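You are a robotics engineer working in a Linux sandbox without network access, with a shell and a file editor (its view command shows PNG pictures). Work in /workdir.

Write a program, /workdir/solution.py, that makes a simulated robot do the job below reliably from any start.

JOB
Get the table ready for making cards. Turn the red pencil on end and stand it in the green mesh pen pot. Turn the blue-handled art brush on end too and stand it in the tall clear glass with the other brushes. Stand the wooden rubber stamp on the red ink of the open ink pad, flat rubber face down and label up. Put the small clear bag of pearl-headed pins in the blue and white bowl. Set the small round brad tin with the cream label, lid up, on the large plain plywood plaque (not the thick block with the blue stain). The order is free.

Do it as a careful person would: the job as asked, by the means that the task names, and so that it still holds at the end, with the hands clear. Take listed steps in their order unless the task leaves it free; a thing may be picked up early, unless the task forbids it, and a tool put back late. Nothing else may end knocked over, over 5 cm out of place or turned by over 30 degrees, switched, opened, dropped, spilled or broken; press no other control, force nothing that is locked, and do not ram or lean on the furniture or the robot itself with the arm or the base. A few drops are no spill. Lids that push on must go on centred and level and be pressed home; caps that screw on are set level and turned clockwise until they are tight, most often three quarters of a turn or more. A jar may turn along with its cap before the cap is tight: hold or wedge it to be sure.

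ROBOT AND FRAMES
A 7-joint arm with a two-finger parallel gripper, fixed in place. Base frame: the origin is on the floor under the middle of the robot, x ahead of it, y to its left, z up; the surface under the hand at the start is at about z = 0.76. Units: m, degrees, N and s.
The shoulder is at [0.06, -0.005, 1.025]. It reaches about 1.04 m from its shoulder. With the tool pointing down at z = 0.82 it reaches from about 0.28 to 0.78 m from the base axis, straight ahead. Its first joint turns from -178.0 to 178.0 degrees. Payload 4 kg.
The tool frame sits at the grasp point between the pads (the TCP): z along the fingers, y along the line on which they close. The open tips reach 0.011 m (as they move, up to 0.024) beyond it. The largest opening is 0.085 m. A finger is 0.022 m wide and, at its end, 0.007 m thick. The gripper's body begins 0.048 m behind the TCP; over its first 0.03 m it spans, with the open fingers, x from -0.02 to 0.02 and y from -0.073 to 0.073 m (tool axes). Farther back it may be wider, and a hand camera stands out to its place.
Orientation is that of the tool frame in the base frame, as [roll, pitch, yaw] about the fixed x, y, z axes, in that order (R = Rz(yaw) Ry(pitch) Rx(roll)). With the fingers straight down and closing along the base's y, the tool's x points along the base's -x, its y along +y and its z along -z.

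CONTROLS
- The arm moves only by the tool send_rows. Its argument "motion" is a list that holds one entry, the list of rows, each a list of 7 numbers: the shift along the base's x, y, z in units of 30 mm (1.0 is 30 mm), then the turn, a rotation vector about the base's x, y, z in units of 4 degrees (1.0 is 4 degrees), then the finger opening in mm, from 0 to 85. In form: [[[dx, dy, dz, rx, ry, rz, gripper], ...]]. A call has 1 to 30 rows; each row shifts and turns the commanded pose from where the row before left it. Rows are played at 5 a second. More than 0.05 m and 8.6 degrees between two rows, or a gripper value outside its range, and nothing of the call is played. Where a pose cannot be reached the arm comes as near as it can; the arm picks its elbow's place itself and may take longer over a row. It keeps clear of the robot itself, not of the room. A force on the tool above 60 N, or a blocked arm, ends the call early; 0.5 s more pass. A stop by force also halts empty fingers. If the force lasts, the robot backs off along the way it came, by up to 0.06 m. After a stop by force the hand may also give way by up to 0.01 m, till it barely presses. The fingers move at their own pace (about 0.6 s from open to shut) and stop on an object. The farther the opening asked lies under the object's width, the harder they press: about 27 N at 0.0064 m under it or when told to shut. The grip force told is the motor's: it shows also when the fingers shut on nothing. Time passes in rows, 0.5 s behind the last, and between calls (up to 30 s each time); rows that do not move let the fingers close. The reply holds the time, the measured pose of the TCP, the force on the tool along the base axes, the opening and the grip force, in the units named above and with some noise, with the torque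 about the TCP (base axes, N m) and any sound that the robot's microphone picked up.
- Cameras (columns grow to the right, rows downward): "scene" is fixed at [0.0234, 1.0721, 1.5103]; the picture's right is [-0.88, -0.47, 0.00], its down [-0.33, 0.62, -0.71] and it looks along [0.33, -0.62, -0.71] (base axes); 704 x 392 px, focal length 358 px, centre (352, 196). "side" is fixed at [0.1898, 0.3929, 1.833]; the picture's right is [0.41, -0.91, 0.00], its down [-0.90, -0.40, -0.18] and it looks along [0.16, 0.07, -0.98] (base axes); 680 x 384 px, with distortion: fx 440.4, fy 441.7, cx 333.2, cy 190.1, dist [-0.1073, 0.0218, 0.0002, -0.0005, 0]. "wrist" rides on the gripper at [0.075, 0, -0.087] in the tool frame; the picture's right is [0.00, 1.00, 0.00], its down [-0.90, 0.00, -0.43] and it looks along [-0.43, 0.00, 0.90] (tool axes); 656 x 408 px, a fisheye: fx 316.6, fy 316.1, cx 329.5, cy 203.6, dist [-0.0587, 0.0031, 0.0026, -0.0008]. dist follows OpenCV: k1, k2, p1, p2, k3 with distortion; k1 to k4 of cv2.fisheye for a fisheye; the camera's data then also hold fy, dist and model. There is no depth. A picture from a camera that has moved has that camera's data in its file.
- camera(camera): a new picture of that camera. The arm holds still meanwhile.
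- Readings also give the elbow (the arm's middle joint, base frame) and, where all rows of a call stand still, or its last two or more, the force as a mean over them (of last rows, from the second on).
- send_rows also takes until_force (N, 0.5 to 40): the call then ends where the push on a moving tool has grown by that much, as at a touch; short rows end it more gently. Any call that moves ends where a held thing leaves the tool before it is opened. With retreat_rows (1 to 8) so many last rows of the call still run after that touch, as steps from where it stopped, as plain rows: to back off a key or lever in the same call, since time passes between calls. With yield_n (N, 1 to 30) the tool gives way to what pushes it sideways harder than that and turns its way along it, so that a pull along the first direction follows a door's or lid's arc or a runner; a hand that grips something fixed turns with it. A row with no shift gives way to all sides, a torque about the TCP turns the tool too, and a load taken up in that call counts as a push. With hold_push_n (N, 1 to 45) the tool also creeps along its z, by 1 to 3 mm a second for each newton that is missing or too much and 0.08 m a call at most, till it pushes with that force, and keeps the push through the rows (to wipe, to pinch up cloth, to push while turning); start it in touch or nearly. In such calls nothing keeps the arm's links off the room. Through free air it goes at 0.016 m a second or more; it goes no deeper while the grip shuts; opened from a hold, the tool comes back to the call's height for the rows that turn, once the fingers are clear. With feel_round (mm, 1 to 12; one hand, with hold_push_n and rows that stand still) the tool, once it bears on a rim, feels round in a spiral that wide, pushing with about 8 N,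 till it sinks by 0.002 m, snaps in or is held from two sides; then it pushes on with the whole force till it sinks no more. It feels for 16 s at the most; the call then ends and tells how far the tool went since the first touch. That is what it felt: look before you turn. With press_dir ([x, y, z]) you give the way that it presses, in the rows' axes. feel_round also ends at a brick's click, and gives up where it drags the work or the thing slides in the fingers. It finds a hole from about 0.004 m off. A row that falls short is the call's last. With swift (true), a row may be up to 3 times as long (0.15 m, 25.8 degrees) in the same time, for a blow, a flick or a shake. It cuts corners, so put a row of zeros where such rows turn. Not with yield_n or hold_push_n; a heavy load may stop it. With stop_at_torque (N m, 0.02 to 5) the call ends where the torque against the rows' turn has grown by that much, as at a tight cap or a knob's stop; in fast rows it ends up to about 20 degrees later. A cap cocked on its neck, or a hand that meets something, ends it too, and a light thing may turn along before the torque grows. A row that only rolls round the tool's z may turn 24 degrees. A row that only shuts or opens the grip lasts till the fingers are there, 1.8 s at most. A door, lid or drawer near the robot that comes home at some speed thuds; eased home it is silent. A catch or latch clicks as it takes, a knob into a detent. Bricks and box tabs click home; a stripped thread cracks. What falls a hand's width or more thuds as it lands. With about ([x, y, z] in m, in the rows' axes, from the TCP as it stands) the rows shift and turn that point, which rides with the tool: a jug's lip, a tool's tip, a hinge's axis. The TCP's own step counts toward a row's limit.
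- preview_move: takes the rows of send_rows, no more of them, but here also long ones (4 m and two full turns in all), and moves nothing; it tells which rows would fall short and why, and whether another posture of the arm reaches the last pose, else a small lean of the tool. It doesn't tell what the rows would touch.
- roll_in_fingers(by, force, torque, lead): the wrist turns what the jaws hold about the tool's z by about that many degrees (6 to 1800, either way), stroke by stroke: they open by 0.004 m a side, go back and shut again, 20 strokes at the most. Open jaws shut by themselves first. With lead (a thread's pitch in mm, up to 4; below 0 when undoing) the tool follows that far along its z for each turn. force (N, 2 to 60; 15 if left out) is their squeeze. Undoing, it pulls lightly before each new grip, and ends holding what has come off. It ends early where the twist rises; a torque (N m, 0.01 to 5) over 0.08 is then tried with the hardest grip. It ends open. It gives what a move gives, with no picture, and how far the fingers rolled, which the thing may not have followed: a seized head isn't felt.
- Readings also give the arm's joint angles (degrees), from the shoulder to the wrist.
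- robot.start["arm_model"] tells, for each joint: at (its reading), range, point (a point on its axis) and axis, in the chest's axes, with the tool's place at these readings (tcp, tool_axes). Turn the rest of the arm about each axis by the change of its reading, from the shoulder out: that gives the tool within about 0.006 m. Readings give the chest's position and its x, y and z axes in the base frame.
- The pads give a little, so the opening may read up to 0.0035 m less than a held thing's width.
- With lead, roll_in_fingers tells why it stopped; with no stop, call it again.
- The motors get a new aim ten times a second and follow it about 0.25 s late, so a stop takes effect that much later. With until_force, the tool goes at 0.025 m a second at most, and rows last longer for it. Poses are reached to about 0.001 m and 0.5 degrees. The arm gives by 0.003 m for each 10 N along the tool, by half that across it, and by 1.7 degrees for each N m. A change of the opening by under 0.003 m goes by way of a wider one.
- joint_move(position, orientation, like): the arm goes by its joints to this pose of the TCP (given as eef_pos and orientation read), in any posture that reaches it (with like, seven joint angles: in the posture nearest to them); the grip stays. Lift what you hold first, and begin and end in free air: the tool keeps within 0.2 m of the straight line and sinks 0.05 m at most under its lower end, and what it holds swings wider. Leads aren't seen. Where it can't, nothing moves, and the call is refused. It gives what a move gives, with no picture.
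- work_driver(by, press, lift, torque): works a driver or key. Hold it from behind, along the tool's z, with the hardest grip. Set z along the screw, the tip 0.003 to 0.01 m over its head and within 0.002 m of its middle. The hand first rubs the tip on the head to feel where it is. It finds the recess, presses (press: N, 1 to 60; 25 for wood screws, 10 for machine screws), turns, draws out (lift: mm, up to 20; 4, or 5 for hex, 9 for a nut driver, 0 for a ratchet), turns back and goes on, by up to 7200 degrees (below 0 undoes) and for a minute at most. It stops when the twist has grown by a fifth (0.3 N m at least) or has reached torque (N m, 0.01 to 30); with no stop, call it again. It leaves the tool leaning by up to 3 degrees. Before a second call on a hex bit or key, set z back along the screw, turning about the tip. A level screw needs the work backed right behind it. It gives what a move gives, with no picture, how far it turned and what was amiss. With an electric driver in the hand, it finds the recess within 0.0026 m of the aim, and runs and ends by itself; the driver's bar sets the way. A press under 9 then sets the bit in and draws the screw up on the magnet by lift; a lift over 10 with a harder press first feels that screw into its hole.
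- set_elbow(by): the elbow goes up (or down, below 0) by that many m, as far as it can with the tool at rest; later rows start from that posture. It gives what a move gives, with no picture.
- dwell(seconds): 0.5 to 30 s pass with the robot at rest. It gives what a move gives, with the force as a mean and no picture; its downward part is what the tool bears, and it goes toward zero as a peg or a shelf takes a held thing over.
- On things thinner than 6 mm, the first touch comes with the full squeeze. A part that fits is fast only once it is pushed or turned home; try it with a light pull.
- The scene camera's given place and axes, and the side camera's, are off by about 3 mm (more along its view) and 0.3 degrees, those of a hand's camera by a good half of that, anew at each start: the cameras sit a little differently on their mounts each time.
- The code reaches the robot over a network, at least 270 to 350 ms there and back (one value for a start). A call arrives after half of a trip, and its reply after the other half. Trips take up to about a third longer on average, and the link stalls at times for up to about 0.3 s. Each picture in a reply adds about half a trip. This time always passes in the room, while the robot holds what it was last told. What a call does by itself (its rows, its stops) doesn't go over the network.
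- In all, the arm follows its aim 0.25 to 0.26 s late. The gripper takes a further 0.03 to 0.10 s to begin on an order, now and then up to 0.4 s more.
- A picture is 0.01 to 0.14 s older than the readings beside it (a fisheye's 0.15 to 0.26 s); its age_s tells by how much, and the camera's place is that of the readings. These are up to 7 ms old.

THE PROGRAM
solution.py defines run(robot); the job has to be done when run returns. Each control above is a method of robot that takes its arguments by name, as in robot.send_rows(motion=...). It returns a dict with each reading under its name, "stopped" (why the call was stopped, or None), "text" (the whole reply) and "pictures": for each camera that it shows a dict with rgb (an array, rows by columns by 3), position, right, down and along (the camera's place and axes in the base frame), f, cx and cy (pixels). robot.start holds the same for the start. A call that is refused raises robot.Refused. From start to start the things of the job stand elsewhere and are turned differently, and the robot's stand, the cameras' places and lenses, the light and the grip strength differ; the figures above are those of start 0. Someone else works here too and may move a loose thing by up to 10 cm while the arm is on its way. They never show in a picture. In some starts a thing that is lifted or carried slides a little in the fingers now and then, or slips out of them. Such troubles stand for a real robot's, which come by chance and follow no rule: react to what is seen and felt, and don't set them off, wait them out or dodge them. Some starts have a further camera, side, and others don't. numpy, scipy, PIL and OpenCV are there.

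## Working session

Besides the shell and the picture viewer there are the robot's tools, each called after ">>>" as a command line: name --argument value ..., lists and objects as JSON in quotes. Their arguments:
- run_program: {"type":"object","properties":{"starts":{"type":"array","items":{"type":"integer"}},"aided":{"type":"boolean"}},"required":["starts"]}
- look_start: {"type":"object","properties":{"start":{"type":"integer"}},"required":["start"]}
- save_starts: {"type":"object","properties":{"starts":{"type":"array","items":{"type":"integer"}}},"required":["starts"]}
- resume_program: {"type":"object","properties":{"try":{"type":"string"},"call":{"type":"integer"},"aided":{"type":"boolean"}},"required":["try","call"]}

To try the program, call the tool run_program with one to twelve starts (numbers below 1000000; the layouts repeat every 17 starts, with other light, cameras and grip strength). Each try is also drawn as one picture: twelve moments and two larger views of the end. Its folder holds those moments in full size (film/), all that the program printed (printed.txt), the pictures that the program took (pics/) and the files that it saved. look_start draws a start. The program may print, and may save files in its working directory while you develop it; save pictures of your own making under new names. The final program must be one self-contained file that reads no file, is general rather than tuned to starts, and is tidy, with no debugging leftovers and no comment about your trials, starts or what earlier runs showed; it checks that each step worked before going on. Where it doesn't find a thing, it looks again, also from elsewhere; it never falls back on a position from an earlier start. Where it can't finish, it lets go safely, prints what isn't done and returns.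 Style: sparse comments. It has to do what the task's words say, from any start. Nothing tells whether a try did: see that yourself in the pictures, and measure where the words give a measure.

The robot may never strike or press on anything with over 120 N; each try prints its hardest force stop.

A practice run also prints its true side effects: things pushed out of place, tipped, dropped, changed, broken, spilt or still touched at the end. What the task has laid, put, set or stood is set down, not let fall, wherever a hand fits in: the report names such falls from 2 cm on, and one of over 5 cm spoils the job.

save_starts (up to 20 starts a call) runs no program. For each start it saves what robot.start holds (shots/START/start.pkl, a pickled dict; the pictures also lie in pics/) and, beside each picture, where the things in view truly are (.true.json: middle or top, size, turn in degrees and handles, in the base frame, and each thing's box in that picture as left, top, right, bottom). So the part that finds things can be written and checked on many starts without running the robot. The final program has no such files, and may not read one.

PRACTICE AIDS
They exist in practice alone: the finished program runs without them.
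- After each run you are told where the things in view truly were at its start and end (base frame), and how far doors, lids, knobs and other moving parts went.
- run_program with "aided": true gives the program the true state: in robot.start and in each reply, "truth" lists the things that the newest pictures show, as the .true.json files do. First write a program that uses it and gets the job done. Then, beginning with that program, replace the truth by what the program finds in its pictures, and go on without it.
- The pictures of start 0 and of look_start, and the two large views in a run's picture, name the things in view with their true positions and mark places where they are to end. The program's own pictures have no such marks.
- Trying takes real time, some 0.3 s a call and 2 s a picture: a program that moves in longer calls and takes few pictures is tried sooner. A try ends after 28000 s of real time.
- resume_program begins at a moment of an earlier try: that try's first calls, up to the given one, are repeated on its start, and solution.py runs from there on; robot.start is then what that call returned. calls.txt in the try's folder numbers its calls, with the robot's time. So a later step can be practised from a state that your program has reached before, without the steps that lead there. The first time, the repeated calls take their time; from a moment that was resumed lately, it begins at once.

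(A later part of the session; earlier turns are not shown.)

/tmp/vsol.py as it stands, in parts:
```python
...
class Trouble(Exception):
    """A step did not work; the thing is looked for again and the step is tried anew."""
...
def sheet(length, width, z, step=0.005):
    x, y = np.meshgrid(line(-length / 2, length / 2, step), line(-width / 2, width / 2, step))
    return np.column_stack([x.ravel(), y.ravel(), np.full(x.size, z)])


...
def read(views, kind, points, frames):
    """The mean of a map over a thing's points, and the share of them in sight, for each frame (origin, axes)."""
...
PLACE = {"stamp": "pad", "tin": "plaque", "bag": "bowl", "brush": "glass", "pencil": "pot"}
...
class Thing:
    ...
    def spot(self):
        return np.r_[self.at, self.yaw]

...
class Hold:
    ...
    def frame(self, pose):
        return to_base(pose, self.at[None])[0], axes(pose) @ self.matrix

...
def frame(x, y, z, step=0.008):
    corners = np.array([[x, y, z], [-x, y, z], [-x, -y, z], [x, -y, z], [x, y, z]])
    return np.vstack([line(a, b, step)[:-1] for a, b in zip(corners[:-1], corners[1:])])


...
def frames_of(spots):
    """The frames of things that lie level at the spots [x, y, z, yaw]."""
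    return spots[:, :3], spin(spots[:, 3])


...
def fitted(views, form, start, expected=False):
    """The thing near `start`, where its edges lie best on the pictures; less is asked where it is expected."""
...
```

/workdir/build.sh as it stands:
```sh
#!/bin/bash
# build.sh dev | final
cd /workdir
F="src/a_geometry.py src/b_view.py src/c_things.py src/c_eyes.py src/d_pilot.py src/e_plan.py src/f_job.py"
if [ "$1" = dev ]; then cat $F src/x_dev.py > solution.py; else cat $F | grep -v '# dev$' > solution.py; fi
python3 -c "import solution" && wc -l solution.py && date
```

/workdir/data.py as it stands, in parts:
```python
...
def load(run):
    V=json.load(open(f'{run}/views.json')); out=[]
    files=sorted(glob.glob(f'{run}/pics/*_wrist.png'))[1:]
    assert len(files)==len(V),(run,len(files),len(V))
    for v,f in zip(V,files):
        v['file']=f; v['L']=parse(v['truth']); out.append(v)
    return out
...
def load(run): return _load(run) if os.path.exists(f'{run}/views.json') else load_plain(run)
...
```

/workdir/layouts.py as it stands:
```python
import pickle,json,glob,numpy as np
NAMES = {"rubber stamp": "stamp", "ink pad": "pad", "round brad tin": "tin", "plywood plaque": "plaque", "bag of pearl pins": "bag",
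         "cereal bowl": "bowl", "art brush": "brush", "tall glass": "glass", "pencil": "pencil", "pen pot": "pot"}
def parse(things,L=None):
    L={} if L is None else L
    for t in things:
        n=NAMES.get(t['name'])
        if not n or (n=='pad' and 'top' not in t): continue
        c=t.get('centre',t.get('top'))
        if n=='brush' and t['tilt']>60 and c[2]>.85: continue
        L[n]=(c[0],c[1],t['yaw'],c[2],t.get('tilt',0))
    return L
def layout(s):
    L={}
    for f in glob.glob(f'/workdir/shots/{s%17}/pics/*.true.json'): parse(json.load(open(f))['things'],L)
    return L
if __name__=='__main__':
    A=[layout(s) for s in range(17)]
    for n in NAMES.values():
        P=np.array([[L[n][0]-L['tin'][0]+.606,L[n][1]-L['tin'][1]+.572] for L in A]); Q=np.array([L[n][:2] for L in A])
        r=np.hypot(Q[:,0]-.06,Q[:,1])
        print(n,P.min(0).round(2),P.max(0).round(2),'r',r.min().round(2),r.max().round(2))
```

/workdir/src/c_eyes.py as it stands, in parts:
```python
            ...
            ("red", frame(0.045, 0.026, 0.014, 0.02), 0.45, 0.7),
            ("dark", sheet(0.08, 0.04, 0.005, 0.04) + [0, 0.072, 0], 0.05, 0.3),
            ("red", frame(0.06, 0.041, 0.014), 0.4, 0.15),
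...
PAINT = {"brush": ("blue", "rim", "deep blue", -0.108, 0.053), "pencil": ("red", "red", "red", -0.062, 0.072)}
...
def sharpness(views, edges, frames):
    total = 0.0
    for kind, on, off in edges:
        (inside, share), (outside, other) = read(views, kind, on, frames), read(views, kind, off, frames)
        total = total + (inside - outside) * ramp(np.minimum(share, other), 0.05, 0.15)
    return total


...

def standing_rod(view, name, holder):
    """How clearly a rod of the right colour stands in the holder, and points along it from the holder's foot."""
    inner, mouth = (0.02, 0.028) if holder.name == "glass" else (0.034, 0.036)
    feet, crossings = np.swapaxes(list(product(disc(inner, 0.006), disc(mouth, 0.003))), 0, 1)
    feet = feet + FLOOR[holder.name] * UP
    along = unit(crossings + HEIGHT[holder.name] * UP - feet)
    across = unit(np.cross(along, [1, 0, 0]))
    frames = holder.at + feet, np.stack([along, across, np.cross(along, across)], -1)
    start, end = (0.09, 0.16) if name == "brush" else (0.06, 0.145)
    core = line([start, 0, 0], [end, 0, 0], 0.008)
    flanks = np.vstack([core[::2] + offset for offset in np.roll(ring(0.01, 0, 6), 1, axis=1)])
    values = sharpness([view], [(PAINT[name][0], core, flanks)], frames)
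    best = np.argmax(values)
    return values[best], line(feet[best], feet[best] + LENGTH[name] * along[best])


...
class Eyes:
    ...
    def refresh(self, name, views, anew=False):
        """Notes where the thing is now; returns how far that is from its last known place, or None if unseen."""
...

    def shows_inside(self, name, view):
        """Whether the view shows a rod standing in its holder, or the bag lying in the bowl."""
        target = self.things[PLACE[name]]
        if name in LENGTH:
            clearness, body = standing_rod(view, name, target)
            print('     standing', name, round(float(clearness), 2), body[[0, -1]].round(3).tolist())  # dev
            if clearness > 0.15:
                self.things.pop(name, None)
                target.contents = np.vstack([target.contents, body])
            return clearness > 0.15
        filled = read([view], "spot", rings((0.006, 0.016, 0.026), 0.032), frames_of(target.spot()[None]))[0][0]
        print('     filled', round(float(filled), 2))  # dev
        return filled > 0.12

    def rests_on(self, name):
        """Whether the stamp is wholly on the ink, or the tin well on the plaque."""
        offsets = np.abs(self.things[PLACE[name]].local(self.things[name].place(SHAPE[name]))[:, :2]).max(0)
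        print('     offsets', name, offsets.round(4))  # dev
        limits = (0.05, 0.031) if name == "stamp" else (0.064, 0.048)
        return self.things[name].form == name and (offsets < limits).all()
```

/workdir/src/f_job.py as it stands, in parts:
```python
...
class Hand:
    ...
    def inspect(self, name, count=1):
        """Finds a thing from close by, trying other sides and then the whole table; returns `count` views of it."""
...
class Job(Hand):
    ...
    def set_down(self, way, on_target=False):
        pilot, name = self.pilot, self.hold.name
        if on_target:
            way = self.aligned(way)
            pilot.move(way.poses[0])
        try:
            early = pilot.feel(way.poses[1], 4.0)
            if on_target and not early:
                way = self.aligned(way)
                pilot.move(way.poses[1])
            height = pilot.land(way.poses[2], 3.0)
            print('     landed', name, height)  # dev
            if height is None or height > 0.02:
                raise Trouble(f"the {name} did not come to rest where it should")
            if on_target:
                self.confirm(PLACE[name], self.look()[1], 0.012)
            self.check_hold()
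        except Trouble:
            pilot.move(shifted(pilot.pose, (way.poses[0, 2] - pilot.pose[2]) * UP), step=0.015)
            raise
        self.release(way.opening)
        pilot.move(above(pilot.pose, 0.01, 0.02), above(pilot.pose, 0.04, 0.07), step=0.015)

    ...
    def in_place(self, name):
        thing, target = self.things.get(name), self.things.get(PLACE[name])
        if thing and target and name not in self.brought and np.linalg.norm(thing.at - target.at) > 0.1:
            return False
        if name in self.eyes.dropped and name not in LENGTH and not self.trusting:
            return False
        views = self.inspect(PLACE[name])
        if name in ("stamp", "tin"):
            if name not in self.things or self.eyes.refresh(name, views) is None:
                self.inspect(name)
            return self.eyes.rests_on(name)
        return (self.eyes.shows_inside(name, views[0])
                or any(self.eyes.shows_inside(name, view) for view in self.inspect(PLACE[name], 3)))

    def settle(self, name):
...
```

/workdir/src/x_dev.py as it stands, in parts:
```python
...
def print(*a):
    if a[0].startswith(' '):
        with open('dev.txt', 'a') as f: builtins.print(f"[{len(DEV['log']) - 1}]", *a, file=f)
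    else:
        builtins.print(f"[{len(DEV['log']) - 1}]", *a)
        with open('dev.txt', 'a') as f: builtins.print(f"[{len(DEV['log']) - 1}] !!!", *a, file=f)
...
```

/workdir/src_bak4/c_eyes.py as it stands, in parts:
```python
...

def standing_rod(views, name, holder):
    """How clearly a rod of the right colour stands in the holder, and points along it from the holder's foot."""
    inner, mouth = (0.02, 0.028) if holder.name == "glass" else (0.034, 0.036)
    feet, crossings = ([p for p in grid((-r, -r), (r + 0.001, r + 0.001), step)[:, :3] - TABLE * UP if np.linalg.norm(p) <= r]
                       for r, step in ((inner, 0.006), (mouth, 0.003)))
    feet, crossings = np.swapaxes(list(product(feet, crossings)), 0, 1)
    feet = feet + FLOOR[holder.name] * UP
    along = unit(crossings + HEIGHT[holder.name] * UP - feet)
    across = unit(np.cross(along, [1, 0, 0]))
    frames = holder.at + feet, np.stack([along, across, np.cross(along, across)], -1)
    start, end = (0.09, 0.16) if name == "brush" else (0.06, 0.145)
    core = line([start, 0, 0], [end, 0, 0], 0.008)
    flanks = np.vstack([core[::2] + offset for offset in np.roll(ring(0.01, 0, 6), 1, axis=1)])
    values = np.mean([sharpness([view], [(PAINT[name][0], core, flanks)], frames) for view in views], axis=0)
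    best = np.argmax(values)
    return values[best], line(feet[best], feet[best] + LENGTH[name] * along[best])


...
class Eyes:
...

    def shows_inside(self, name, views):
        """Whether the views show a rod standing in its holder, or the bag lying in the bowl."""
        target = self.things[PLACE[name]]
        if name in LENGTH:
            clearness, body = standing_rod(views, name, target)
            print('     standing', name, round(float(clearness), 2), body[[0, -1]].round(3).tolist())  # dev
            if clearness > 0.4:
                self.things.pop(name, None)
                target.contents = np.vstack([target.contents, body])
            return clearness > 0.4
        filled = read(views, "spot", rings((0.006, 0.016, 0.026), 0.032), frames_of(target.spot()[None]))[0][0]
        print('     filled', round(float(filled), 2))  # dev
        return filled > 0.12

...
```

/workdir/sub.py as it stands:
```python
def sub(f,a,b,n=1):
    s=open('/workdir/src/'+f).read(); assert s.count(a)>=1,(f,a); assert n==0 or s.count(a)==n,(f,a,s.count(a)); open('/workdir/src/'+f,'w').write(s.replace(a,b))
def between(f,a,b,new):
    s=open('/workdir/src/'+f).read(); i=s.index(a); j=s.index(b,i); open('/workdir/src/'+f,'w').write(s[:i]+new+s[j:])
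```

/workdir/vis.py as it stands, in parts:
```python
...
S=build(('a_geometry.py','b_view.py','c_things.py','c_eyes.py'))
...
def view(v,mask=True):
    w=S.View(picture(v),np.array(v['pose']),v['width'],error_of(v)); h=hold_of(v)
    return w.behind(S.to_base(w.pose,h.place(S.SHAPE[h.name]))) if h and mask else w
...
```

View /workdir/v/m.png

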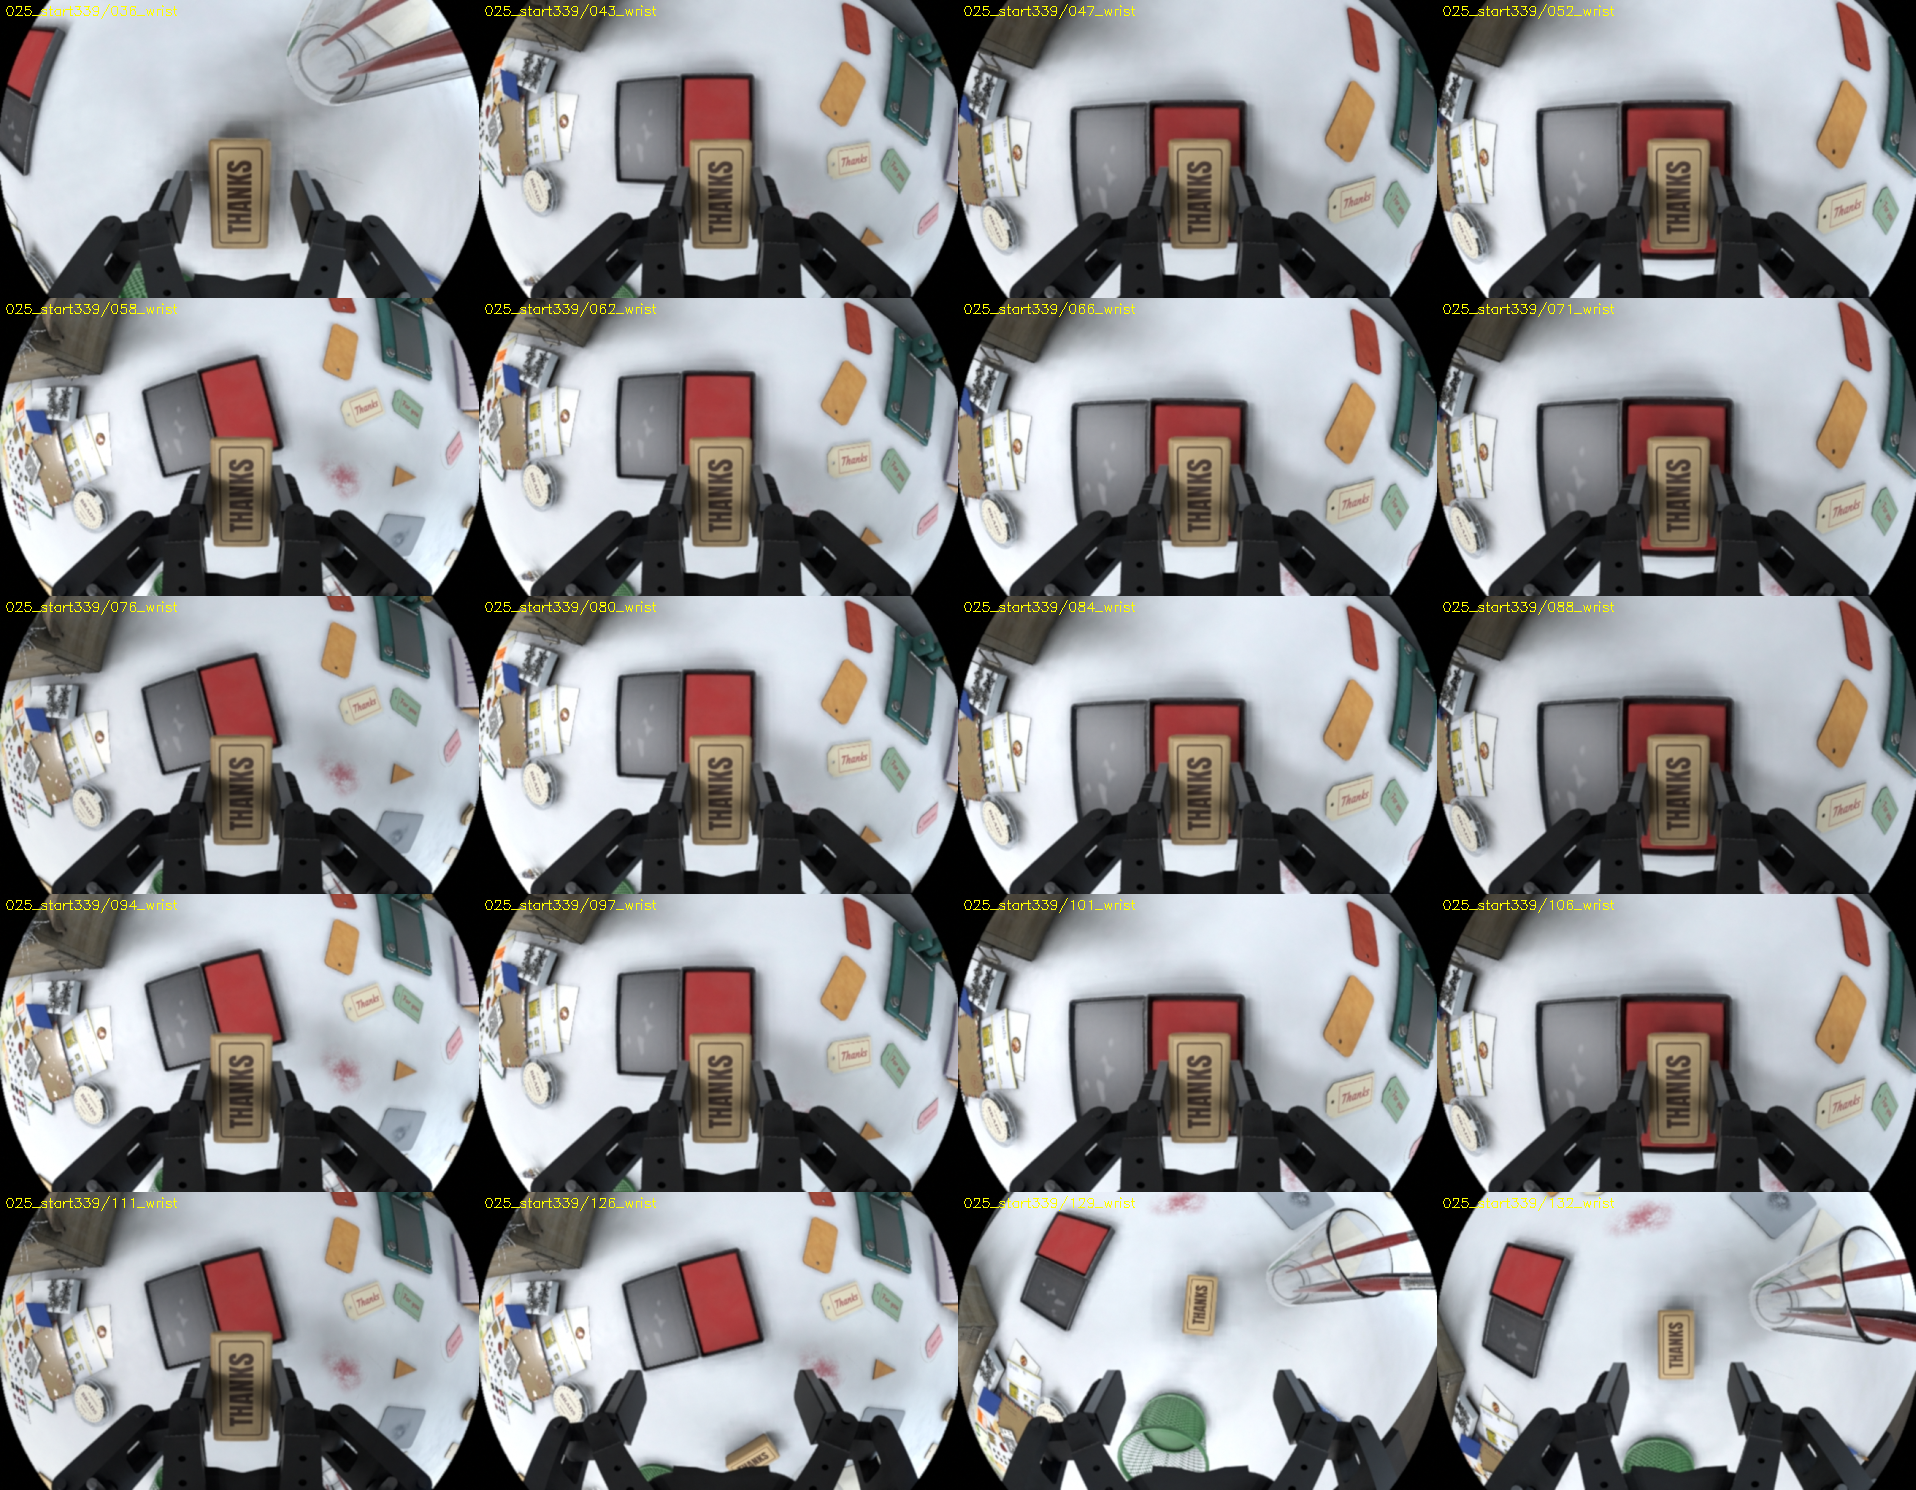

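```bash
cd /workdir; export OMP_NUM_THREADS=1 OPENBLAS_NUM_THREADS=1; cat > t68.py <<'E'
from vis import *
import re
lid=np.array([0,.072,0])
C={'A':('dark',S.sheet(.08,.04,.005,.04)+lid),'L':('light',S.sheet(.08,.04,.005,.04)+lid),'R':('dark',S.frame(.0535,.0345,.008,.01)+lid),'S':('spot',S.frame(.0535,.0345,.008,.01)+lid)}
from layouts import layout
for run in sorted(glob.glob(sys.argv[1])):
    V=load(run)[:20]; L=layout(int(run.split('start')[1]))['pad']; spot=np.array([L[0],L[1],.76,L[2]]); R=[]
    for v in V:
        w=view(v,False) if not v['hold'] else view(v)
        if np.linalg.norm(w.position-spot[:3])>.5: continue
        m=S.fitted([w],'pad',spot)
        if m.seen<.3 or m.sharp<.8: continue
        fr=S.frames_of(np.array([m.spot(),m.spot()+[0,0,0,180]]))
        r=[S.read([w],k,p,fr) for k,p in C.values()]
        if min(x[1].min() for x in r)>.3: R.append([x[0] for x in r])
    R=np.array(R)
    if len(R): print(run[5:],len(R),' '.join(f"{k} true {R[:,j,0].min():.2f}-{R[:,j,0].max():.2f} flip {R[:,j,1].min():.2f}-{R[:,j,1].max():.2f} |" for j,k in enumerate(C)),flush=True)
E
python3 t68.py 'runs/025_*' > /tmp/a.txt & python3 t68.py 'runs/02[34]_*' > /tmp/b.txt; wait; cat /tmp/a.txt /tmp/b.txt
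```

```text
025_start329 8 A true 0.75-1.00 flip 0.00-0.14 | L true 0.24-0.35 flip 0.73-0.86 | R true 0.75-0.99 flip 0.00-0.29 | S true 0.24-0.62 flip 0.00-0.07 |
025_start330 5 A true 0.98-0.99 flip 0.00-0.14 | L true 0.25-0.29 flip 0.76-0.86 | R true 0.53-0.97 flip 0.00-0.35 | S true 0.28-0.41 flip 0.03-0.15 |
025_start331 5 A true 0.95-0.99 flip 0.00-0.04 | L true 0.27-0.29 flip 0.74-0.86 | R true 0.73-0.88 flip 0.00-0.38 | S true 0.26-0.53 flip 0.00-0.37 |
025_start332 4 A true 0.69-0.97 flip 0.00-0.00 | L true 0.18-0.34 flip 0.83-0.84 | R true 0.80-0.94 flip 0.17-0.31 | S true 0.21-0.60 flip 0.05-0.31 |
025_start333 11 A true 0.78-1.00 flip 0.00-0.70 | L true 0.26-0.33 flip 0.34-0.83 | R true 0.70-0.98 flip 0.07-0.84 | S true 0.07-0.62 flip 0.01-0.44 |
025_start334 3 A true 0.62-0.90 flip 0.00-0.00 | L true 0.31-0.38 flip 0.82-0.83 | R true 0.86-0.91 flip 0.06-0.22 | S true 0.42-0.56 flip 0.06-0.12 |
025_start335 1 A true 0.51-0.51 flip 0.00-0.00 | L true 0.40-0.40 flip 0.80-0.80 | R true 0.91-0.91 flip 0.12-0.12 | S true 0.55-0.55 flip 0.11-0.11 |
025_start336 4 A true 0.69-0.99 flip 0.00-0.12 | L true 0.29-0.36 flip 0.70-0.83 | R true 0.68-0.92 flip 0.00-0.34 | S true 0.20-0.43 flip 0.02-0.09 |
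025_start337 5 A true 0.41-1.00 flip 0.00-0.00 | L true 0.28-0.43 flip 0.82-0.83 | R true 0.65-0.90 flip 0.10-0.33 | S true 0.43-0.57 flip 0.04-0.30 |
025_start338 8 A true 0.42-1.00 flip 0.00-0.12 | L true 0.27-0.42 flip 0.72-0.85 | R true 0.81-0.92 flip 0.04-0.42 | S true 0.18-0.71 flip 0.00-0.43 |
025_start339 8 A true 0.12-0.97 flip 0.00-0.14 | L true 0.30-0.52 flip 0.68-0.83 | R true 0.43-0.78 flip 0.10-0.53 | S true 0.16-0.52 flip 0.00-0.25 |
025_start340 7 A true 0.48-0.99 flip 0.00-0.14 | L true 0.26-0.48 flip 0.76-0.85 | R true 0.42-1.00 flip 0.00-0.31 | S true 0.08-0.48 flip 0.00-0.15 |
023_start314 7 A true 0.98-1.00 flip 0.00-0.00 | L true 0.24-0.28 flip 0.83-0.87 | R true 0.75-0.99 flip 0.00-0.41 | S true 0.18-0.52 flip 0.00-0.31 |
023_start315 1 A true 0.97-0.97 flip 0.00-0.00 | L true 0.27-0.27 flip 0.83-0.83 | R true 0.94-0.94 flip 0.33-0.33 | S true 0.55-0.55 flip 0.32-0.32 |
023_start317 5 A true 0.63-0.90 flip 0.00-0.00 | L true 0.31-0.38 flip 0.81-0.83 | R true 0.76-0.89 flip 0.03-0.25 | S true 0.44-0.61 flip 0.00-0.14 |
023_start318 5 A true 0.27-1.00 flip 0.00-0.09 | L true 0.27-0.48 flip 0.77-0.81 | R true 0.86-0.98 flip 0.05-0.14 | S true 0.19-0.67 flip 0.01-0.24 |
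023_start319 7 A true 0.62-1.00 flip 0.00-0.00 | L true 0.27-0.38 flip 0.72-0.83 | R true 0.57-0.91 flip 0.00-0.43 | S true 0.11-0.40 flip 0.00-0.48 |
023_start320 7 A true 0.36-1.00 flip 0.00-0.00 | L true 0.27-0.44 flip 0.82-0.83 | R true 0.63-0.89 flip 0.09-0.31 | S true 0.33-0.45 flip 0.00-0.31 |
023_start321 10 A true 0.26-1.00 flip 0.00-0.00 | L true 0.27-0.48 flip 0.80-0.84 | R true 0.75-0.97 flip 0.01-0.41 | S true 0.12-0.63 flip 0.00-0.41 |
023_start322 8 A true 0.10-1.00 flip 0.00-0.05 | L true 0.28-0.51 flip 0.75-0.84 | R true 0.78-0.87 flip 0.02-0.23 | S true 0.21-0.72 flip 0.00-0.25 |
024_start314 9 A true 0.98-1.00 flip 0.00-0.00 | L true 0.23-0.28 flip 0.83-0.86 | R true 0.50-0.94 flip 0.00-0.41 | S true 0.11-0.46 flip 0.00-0.32 |
024_start322 8 A true 0.25-0.98 flip 0.00-0.00 | L true 0.29-0.48 flip 0.82-0.85 | R true 0.76-0.93 flip 0.03-0.26 | S true 0.23-0.81 flip 0.00-0.03 |
024_start323 7 A true 0.99-1.00 flip 0.00-0.00 | L true 0.26-0.28 flip 0.84-0.85 | R true 0.83-1.00 flip 0.00-0.31 | S true 0.42-0.83 flip 0.00-0.31 |
024_start324 5 A true 0.92-1.00 flip 0.00-0.00 | L true 0.26-0.31 flip 0.83-0.86 | R true 0.73-1.00 flip 0.00-0.24 | S true 0.14-0.24 flip 0.00-0.12 |
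024_start325 6 A true 0.99-1.00 flip 0.00-0.00 | L true 0.27-0.28 flip 0.79-0.85 | R true 0.82-0.97 flip 0.00-0.03 | S true 0.27-0.54 flip 0.00-0.01 |
024_start326 6 A true 0.55-0.99 flip 0.00-0.00 | L true 0.27-0.43 flip 0.81-0.85 | R true 0.51-0.94 flip 0.00-0.31 | S true 0.27-0.48 flip 0.01-0.32 |
024_start327 7 A true 0.68-0.97 flip 0.00-0.01 | L true 0.29-0.36 flip 0.79-0.83 | R true 0.76-0.94 flip 0.02-0.47 | S true 0.31-0.54 flip 0.00-0.40 |
024_start328 3 A true 0.98-0.99 flip 0.00-0.00 | L true 0.28-0.29 flip 0.81-0.84 | R true 0.87-0.96 flip 0.00-0.00 | S true 0.30-0.42 flip 0.00-0.00 |
```

```bash
cd /workdir; export OMP_NUM_THREADS=1 OPENBLAS_NUM_THREADS=1; python3 - <<'E'
from sub import *
sub('c_eyes.py','''("dark", sheet(0.08, 0.04, 0.005, 0.04) + [0, 0.072, 0], 0.05, 0.3),''','''("light", sheet(0.08, 0.04, 0.005, 0.04) + [0, 0.072, 0], 0.7, 0.56),''')
sub('c_eyes.py','''def standing_rod(view, name, holder):
    """How clearly a rod of the right colour stands in the holder, and points along it from the holder's foot."""''',
'''def standing_rod(views, name, holder):
    """How clearly two of the views show the rod standing in the holder, and points along it from the holder's foot."""''')
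sub('c_eyes.py','''    values = sharpness([view], [(PAINT[name][0], core, flanks)], frames)
''','''    values = np.sort([sharpness([view], [(PAINT[name][0], core, flanks)], frames) for view in views], axis=0)[-2:][0]
''')
sub('c_eyes.py','''    def shows_inside(self, name, view):
        """Whether the view shows a rod standing in its holder, or the bag lying in the bowl."""''',
'''    def shows_inside(self, name, views):
        """Whether the views show a rod standing in its holder, or the bag lying in the bowl."""''')
sub('c_eyes.py','standing_rod(view, name, target)','standing_rod(views, name, target)')
sub('c_eyes.py','filled = read([view], "spot"','filled = read(views, "spot"')
sub('f_job.py','''        views = self.inspect(PLACE[name])
        if name in ("stamp", "tin"):
            if name not in self.things or self.eyes.refresh(name, views) is None:
                self.inspect(name)
            return self.eyes.rests_on(name)
        return (self.eyes.shows_inside(name, views[0])
                or any(self.eyes.shows_inside(name, view) for view in self.inspect(PLACE[name], 3)))
''','''        if name not in ("stamp", "tin"):
            return any(self.eyes.shows_inside(name, self.inspect(PLACE[name], count)) for count in (2, 3))
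        views = self.inspect(PLACE[name])
        if name not in self.things or self.eyes.refresh(name, views) is None:
            self.inspect(name)
        return self.eyes.rests_on(name)
''')
sub('f_job.py','''            if height is None or height > 0.02:
                raise Trouble(f"the {name} did not come to rest in the {PLACE[name]}")''','''            if height is None or abs(height) > 0.008:
                raise Trouble(f"the {name} did not come to rest in the {PLACE[name]}")''')
E
./build.sh dev; grep -n "def inspect" -A22 src/f_job.py | head -30
```

```text
1860 solution.py
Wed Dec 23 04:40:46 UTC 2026
168:    def inspect(self, name, count=1):
169-        """Finds a thing from close by, trying other sides and then the whole table; returns `count` views of it."""
170-        held, lost = self.hold and self.hold.name, name not in self.things
171-        for _ in range(3):
172-            if lost:
173-                self.survey([name])
174-            options = self.rate(viewpoints(self.things[name], self.eyes.tall(name)), held, hold=self.hold)
175-            views, moved = [], None
176-            while options and len(views) < 3 and moved is None:
177-                view = self.look_from(options)
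178-                self.eyes.watch(view, name, held)
179-                views.append(view)
180-                options = [option for option in options
181-                           if np.linalg.norm(to_base(option.poses[0], CAMERA[None])[0, :2] - view.position[:2]) > 0.08]
182-                if len(views) >= count or not options:
183-                    moved = self.eyes.refresh(name, views[-count:], anew=True)
184-            lost = moved is None
185-            if not lost and np.linalg.norm(self.things[name].at - view.position) < 0.6 and moved < 0.04:
186-                return views[-count:]
187-        raise Trouble(f"the {name} cannot be made out")
188-
189-
190-class Job(Hand):
```

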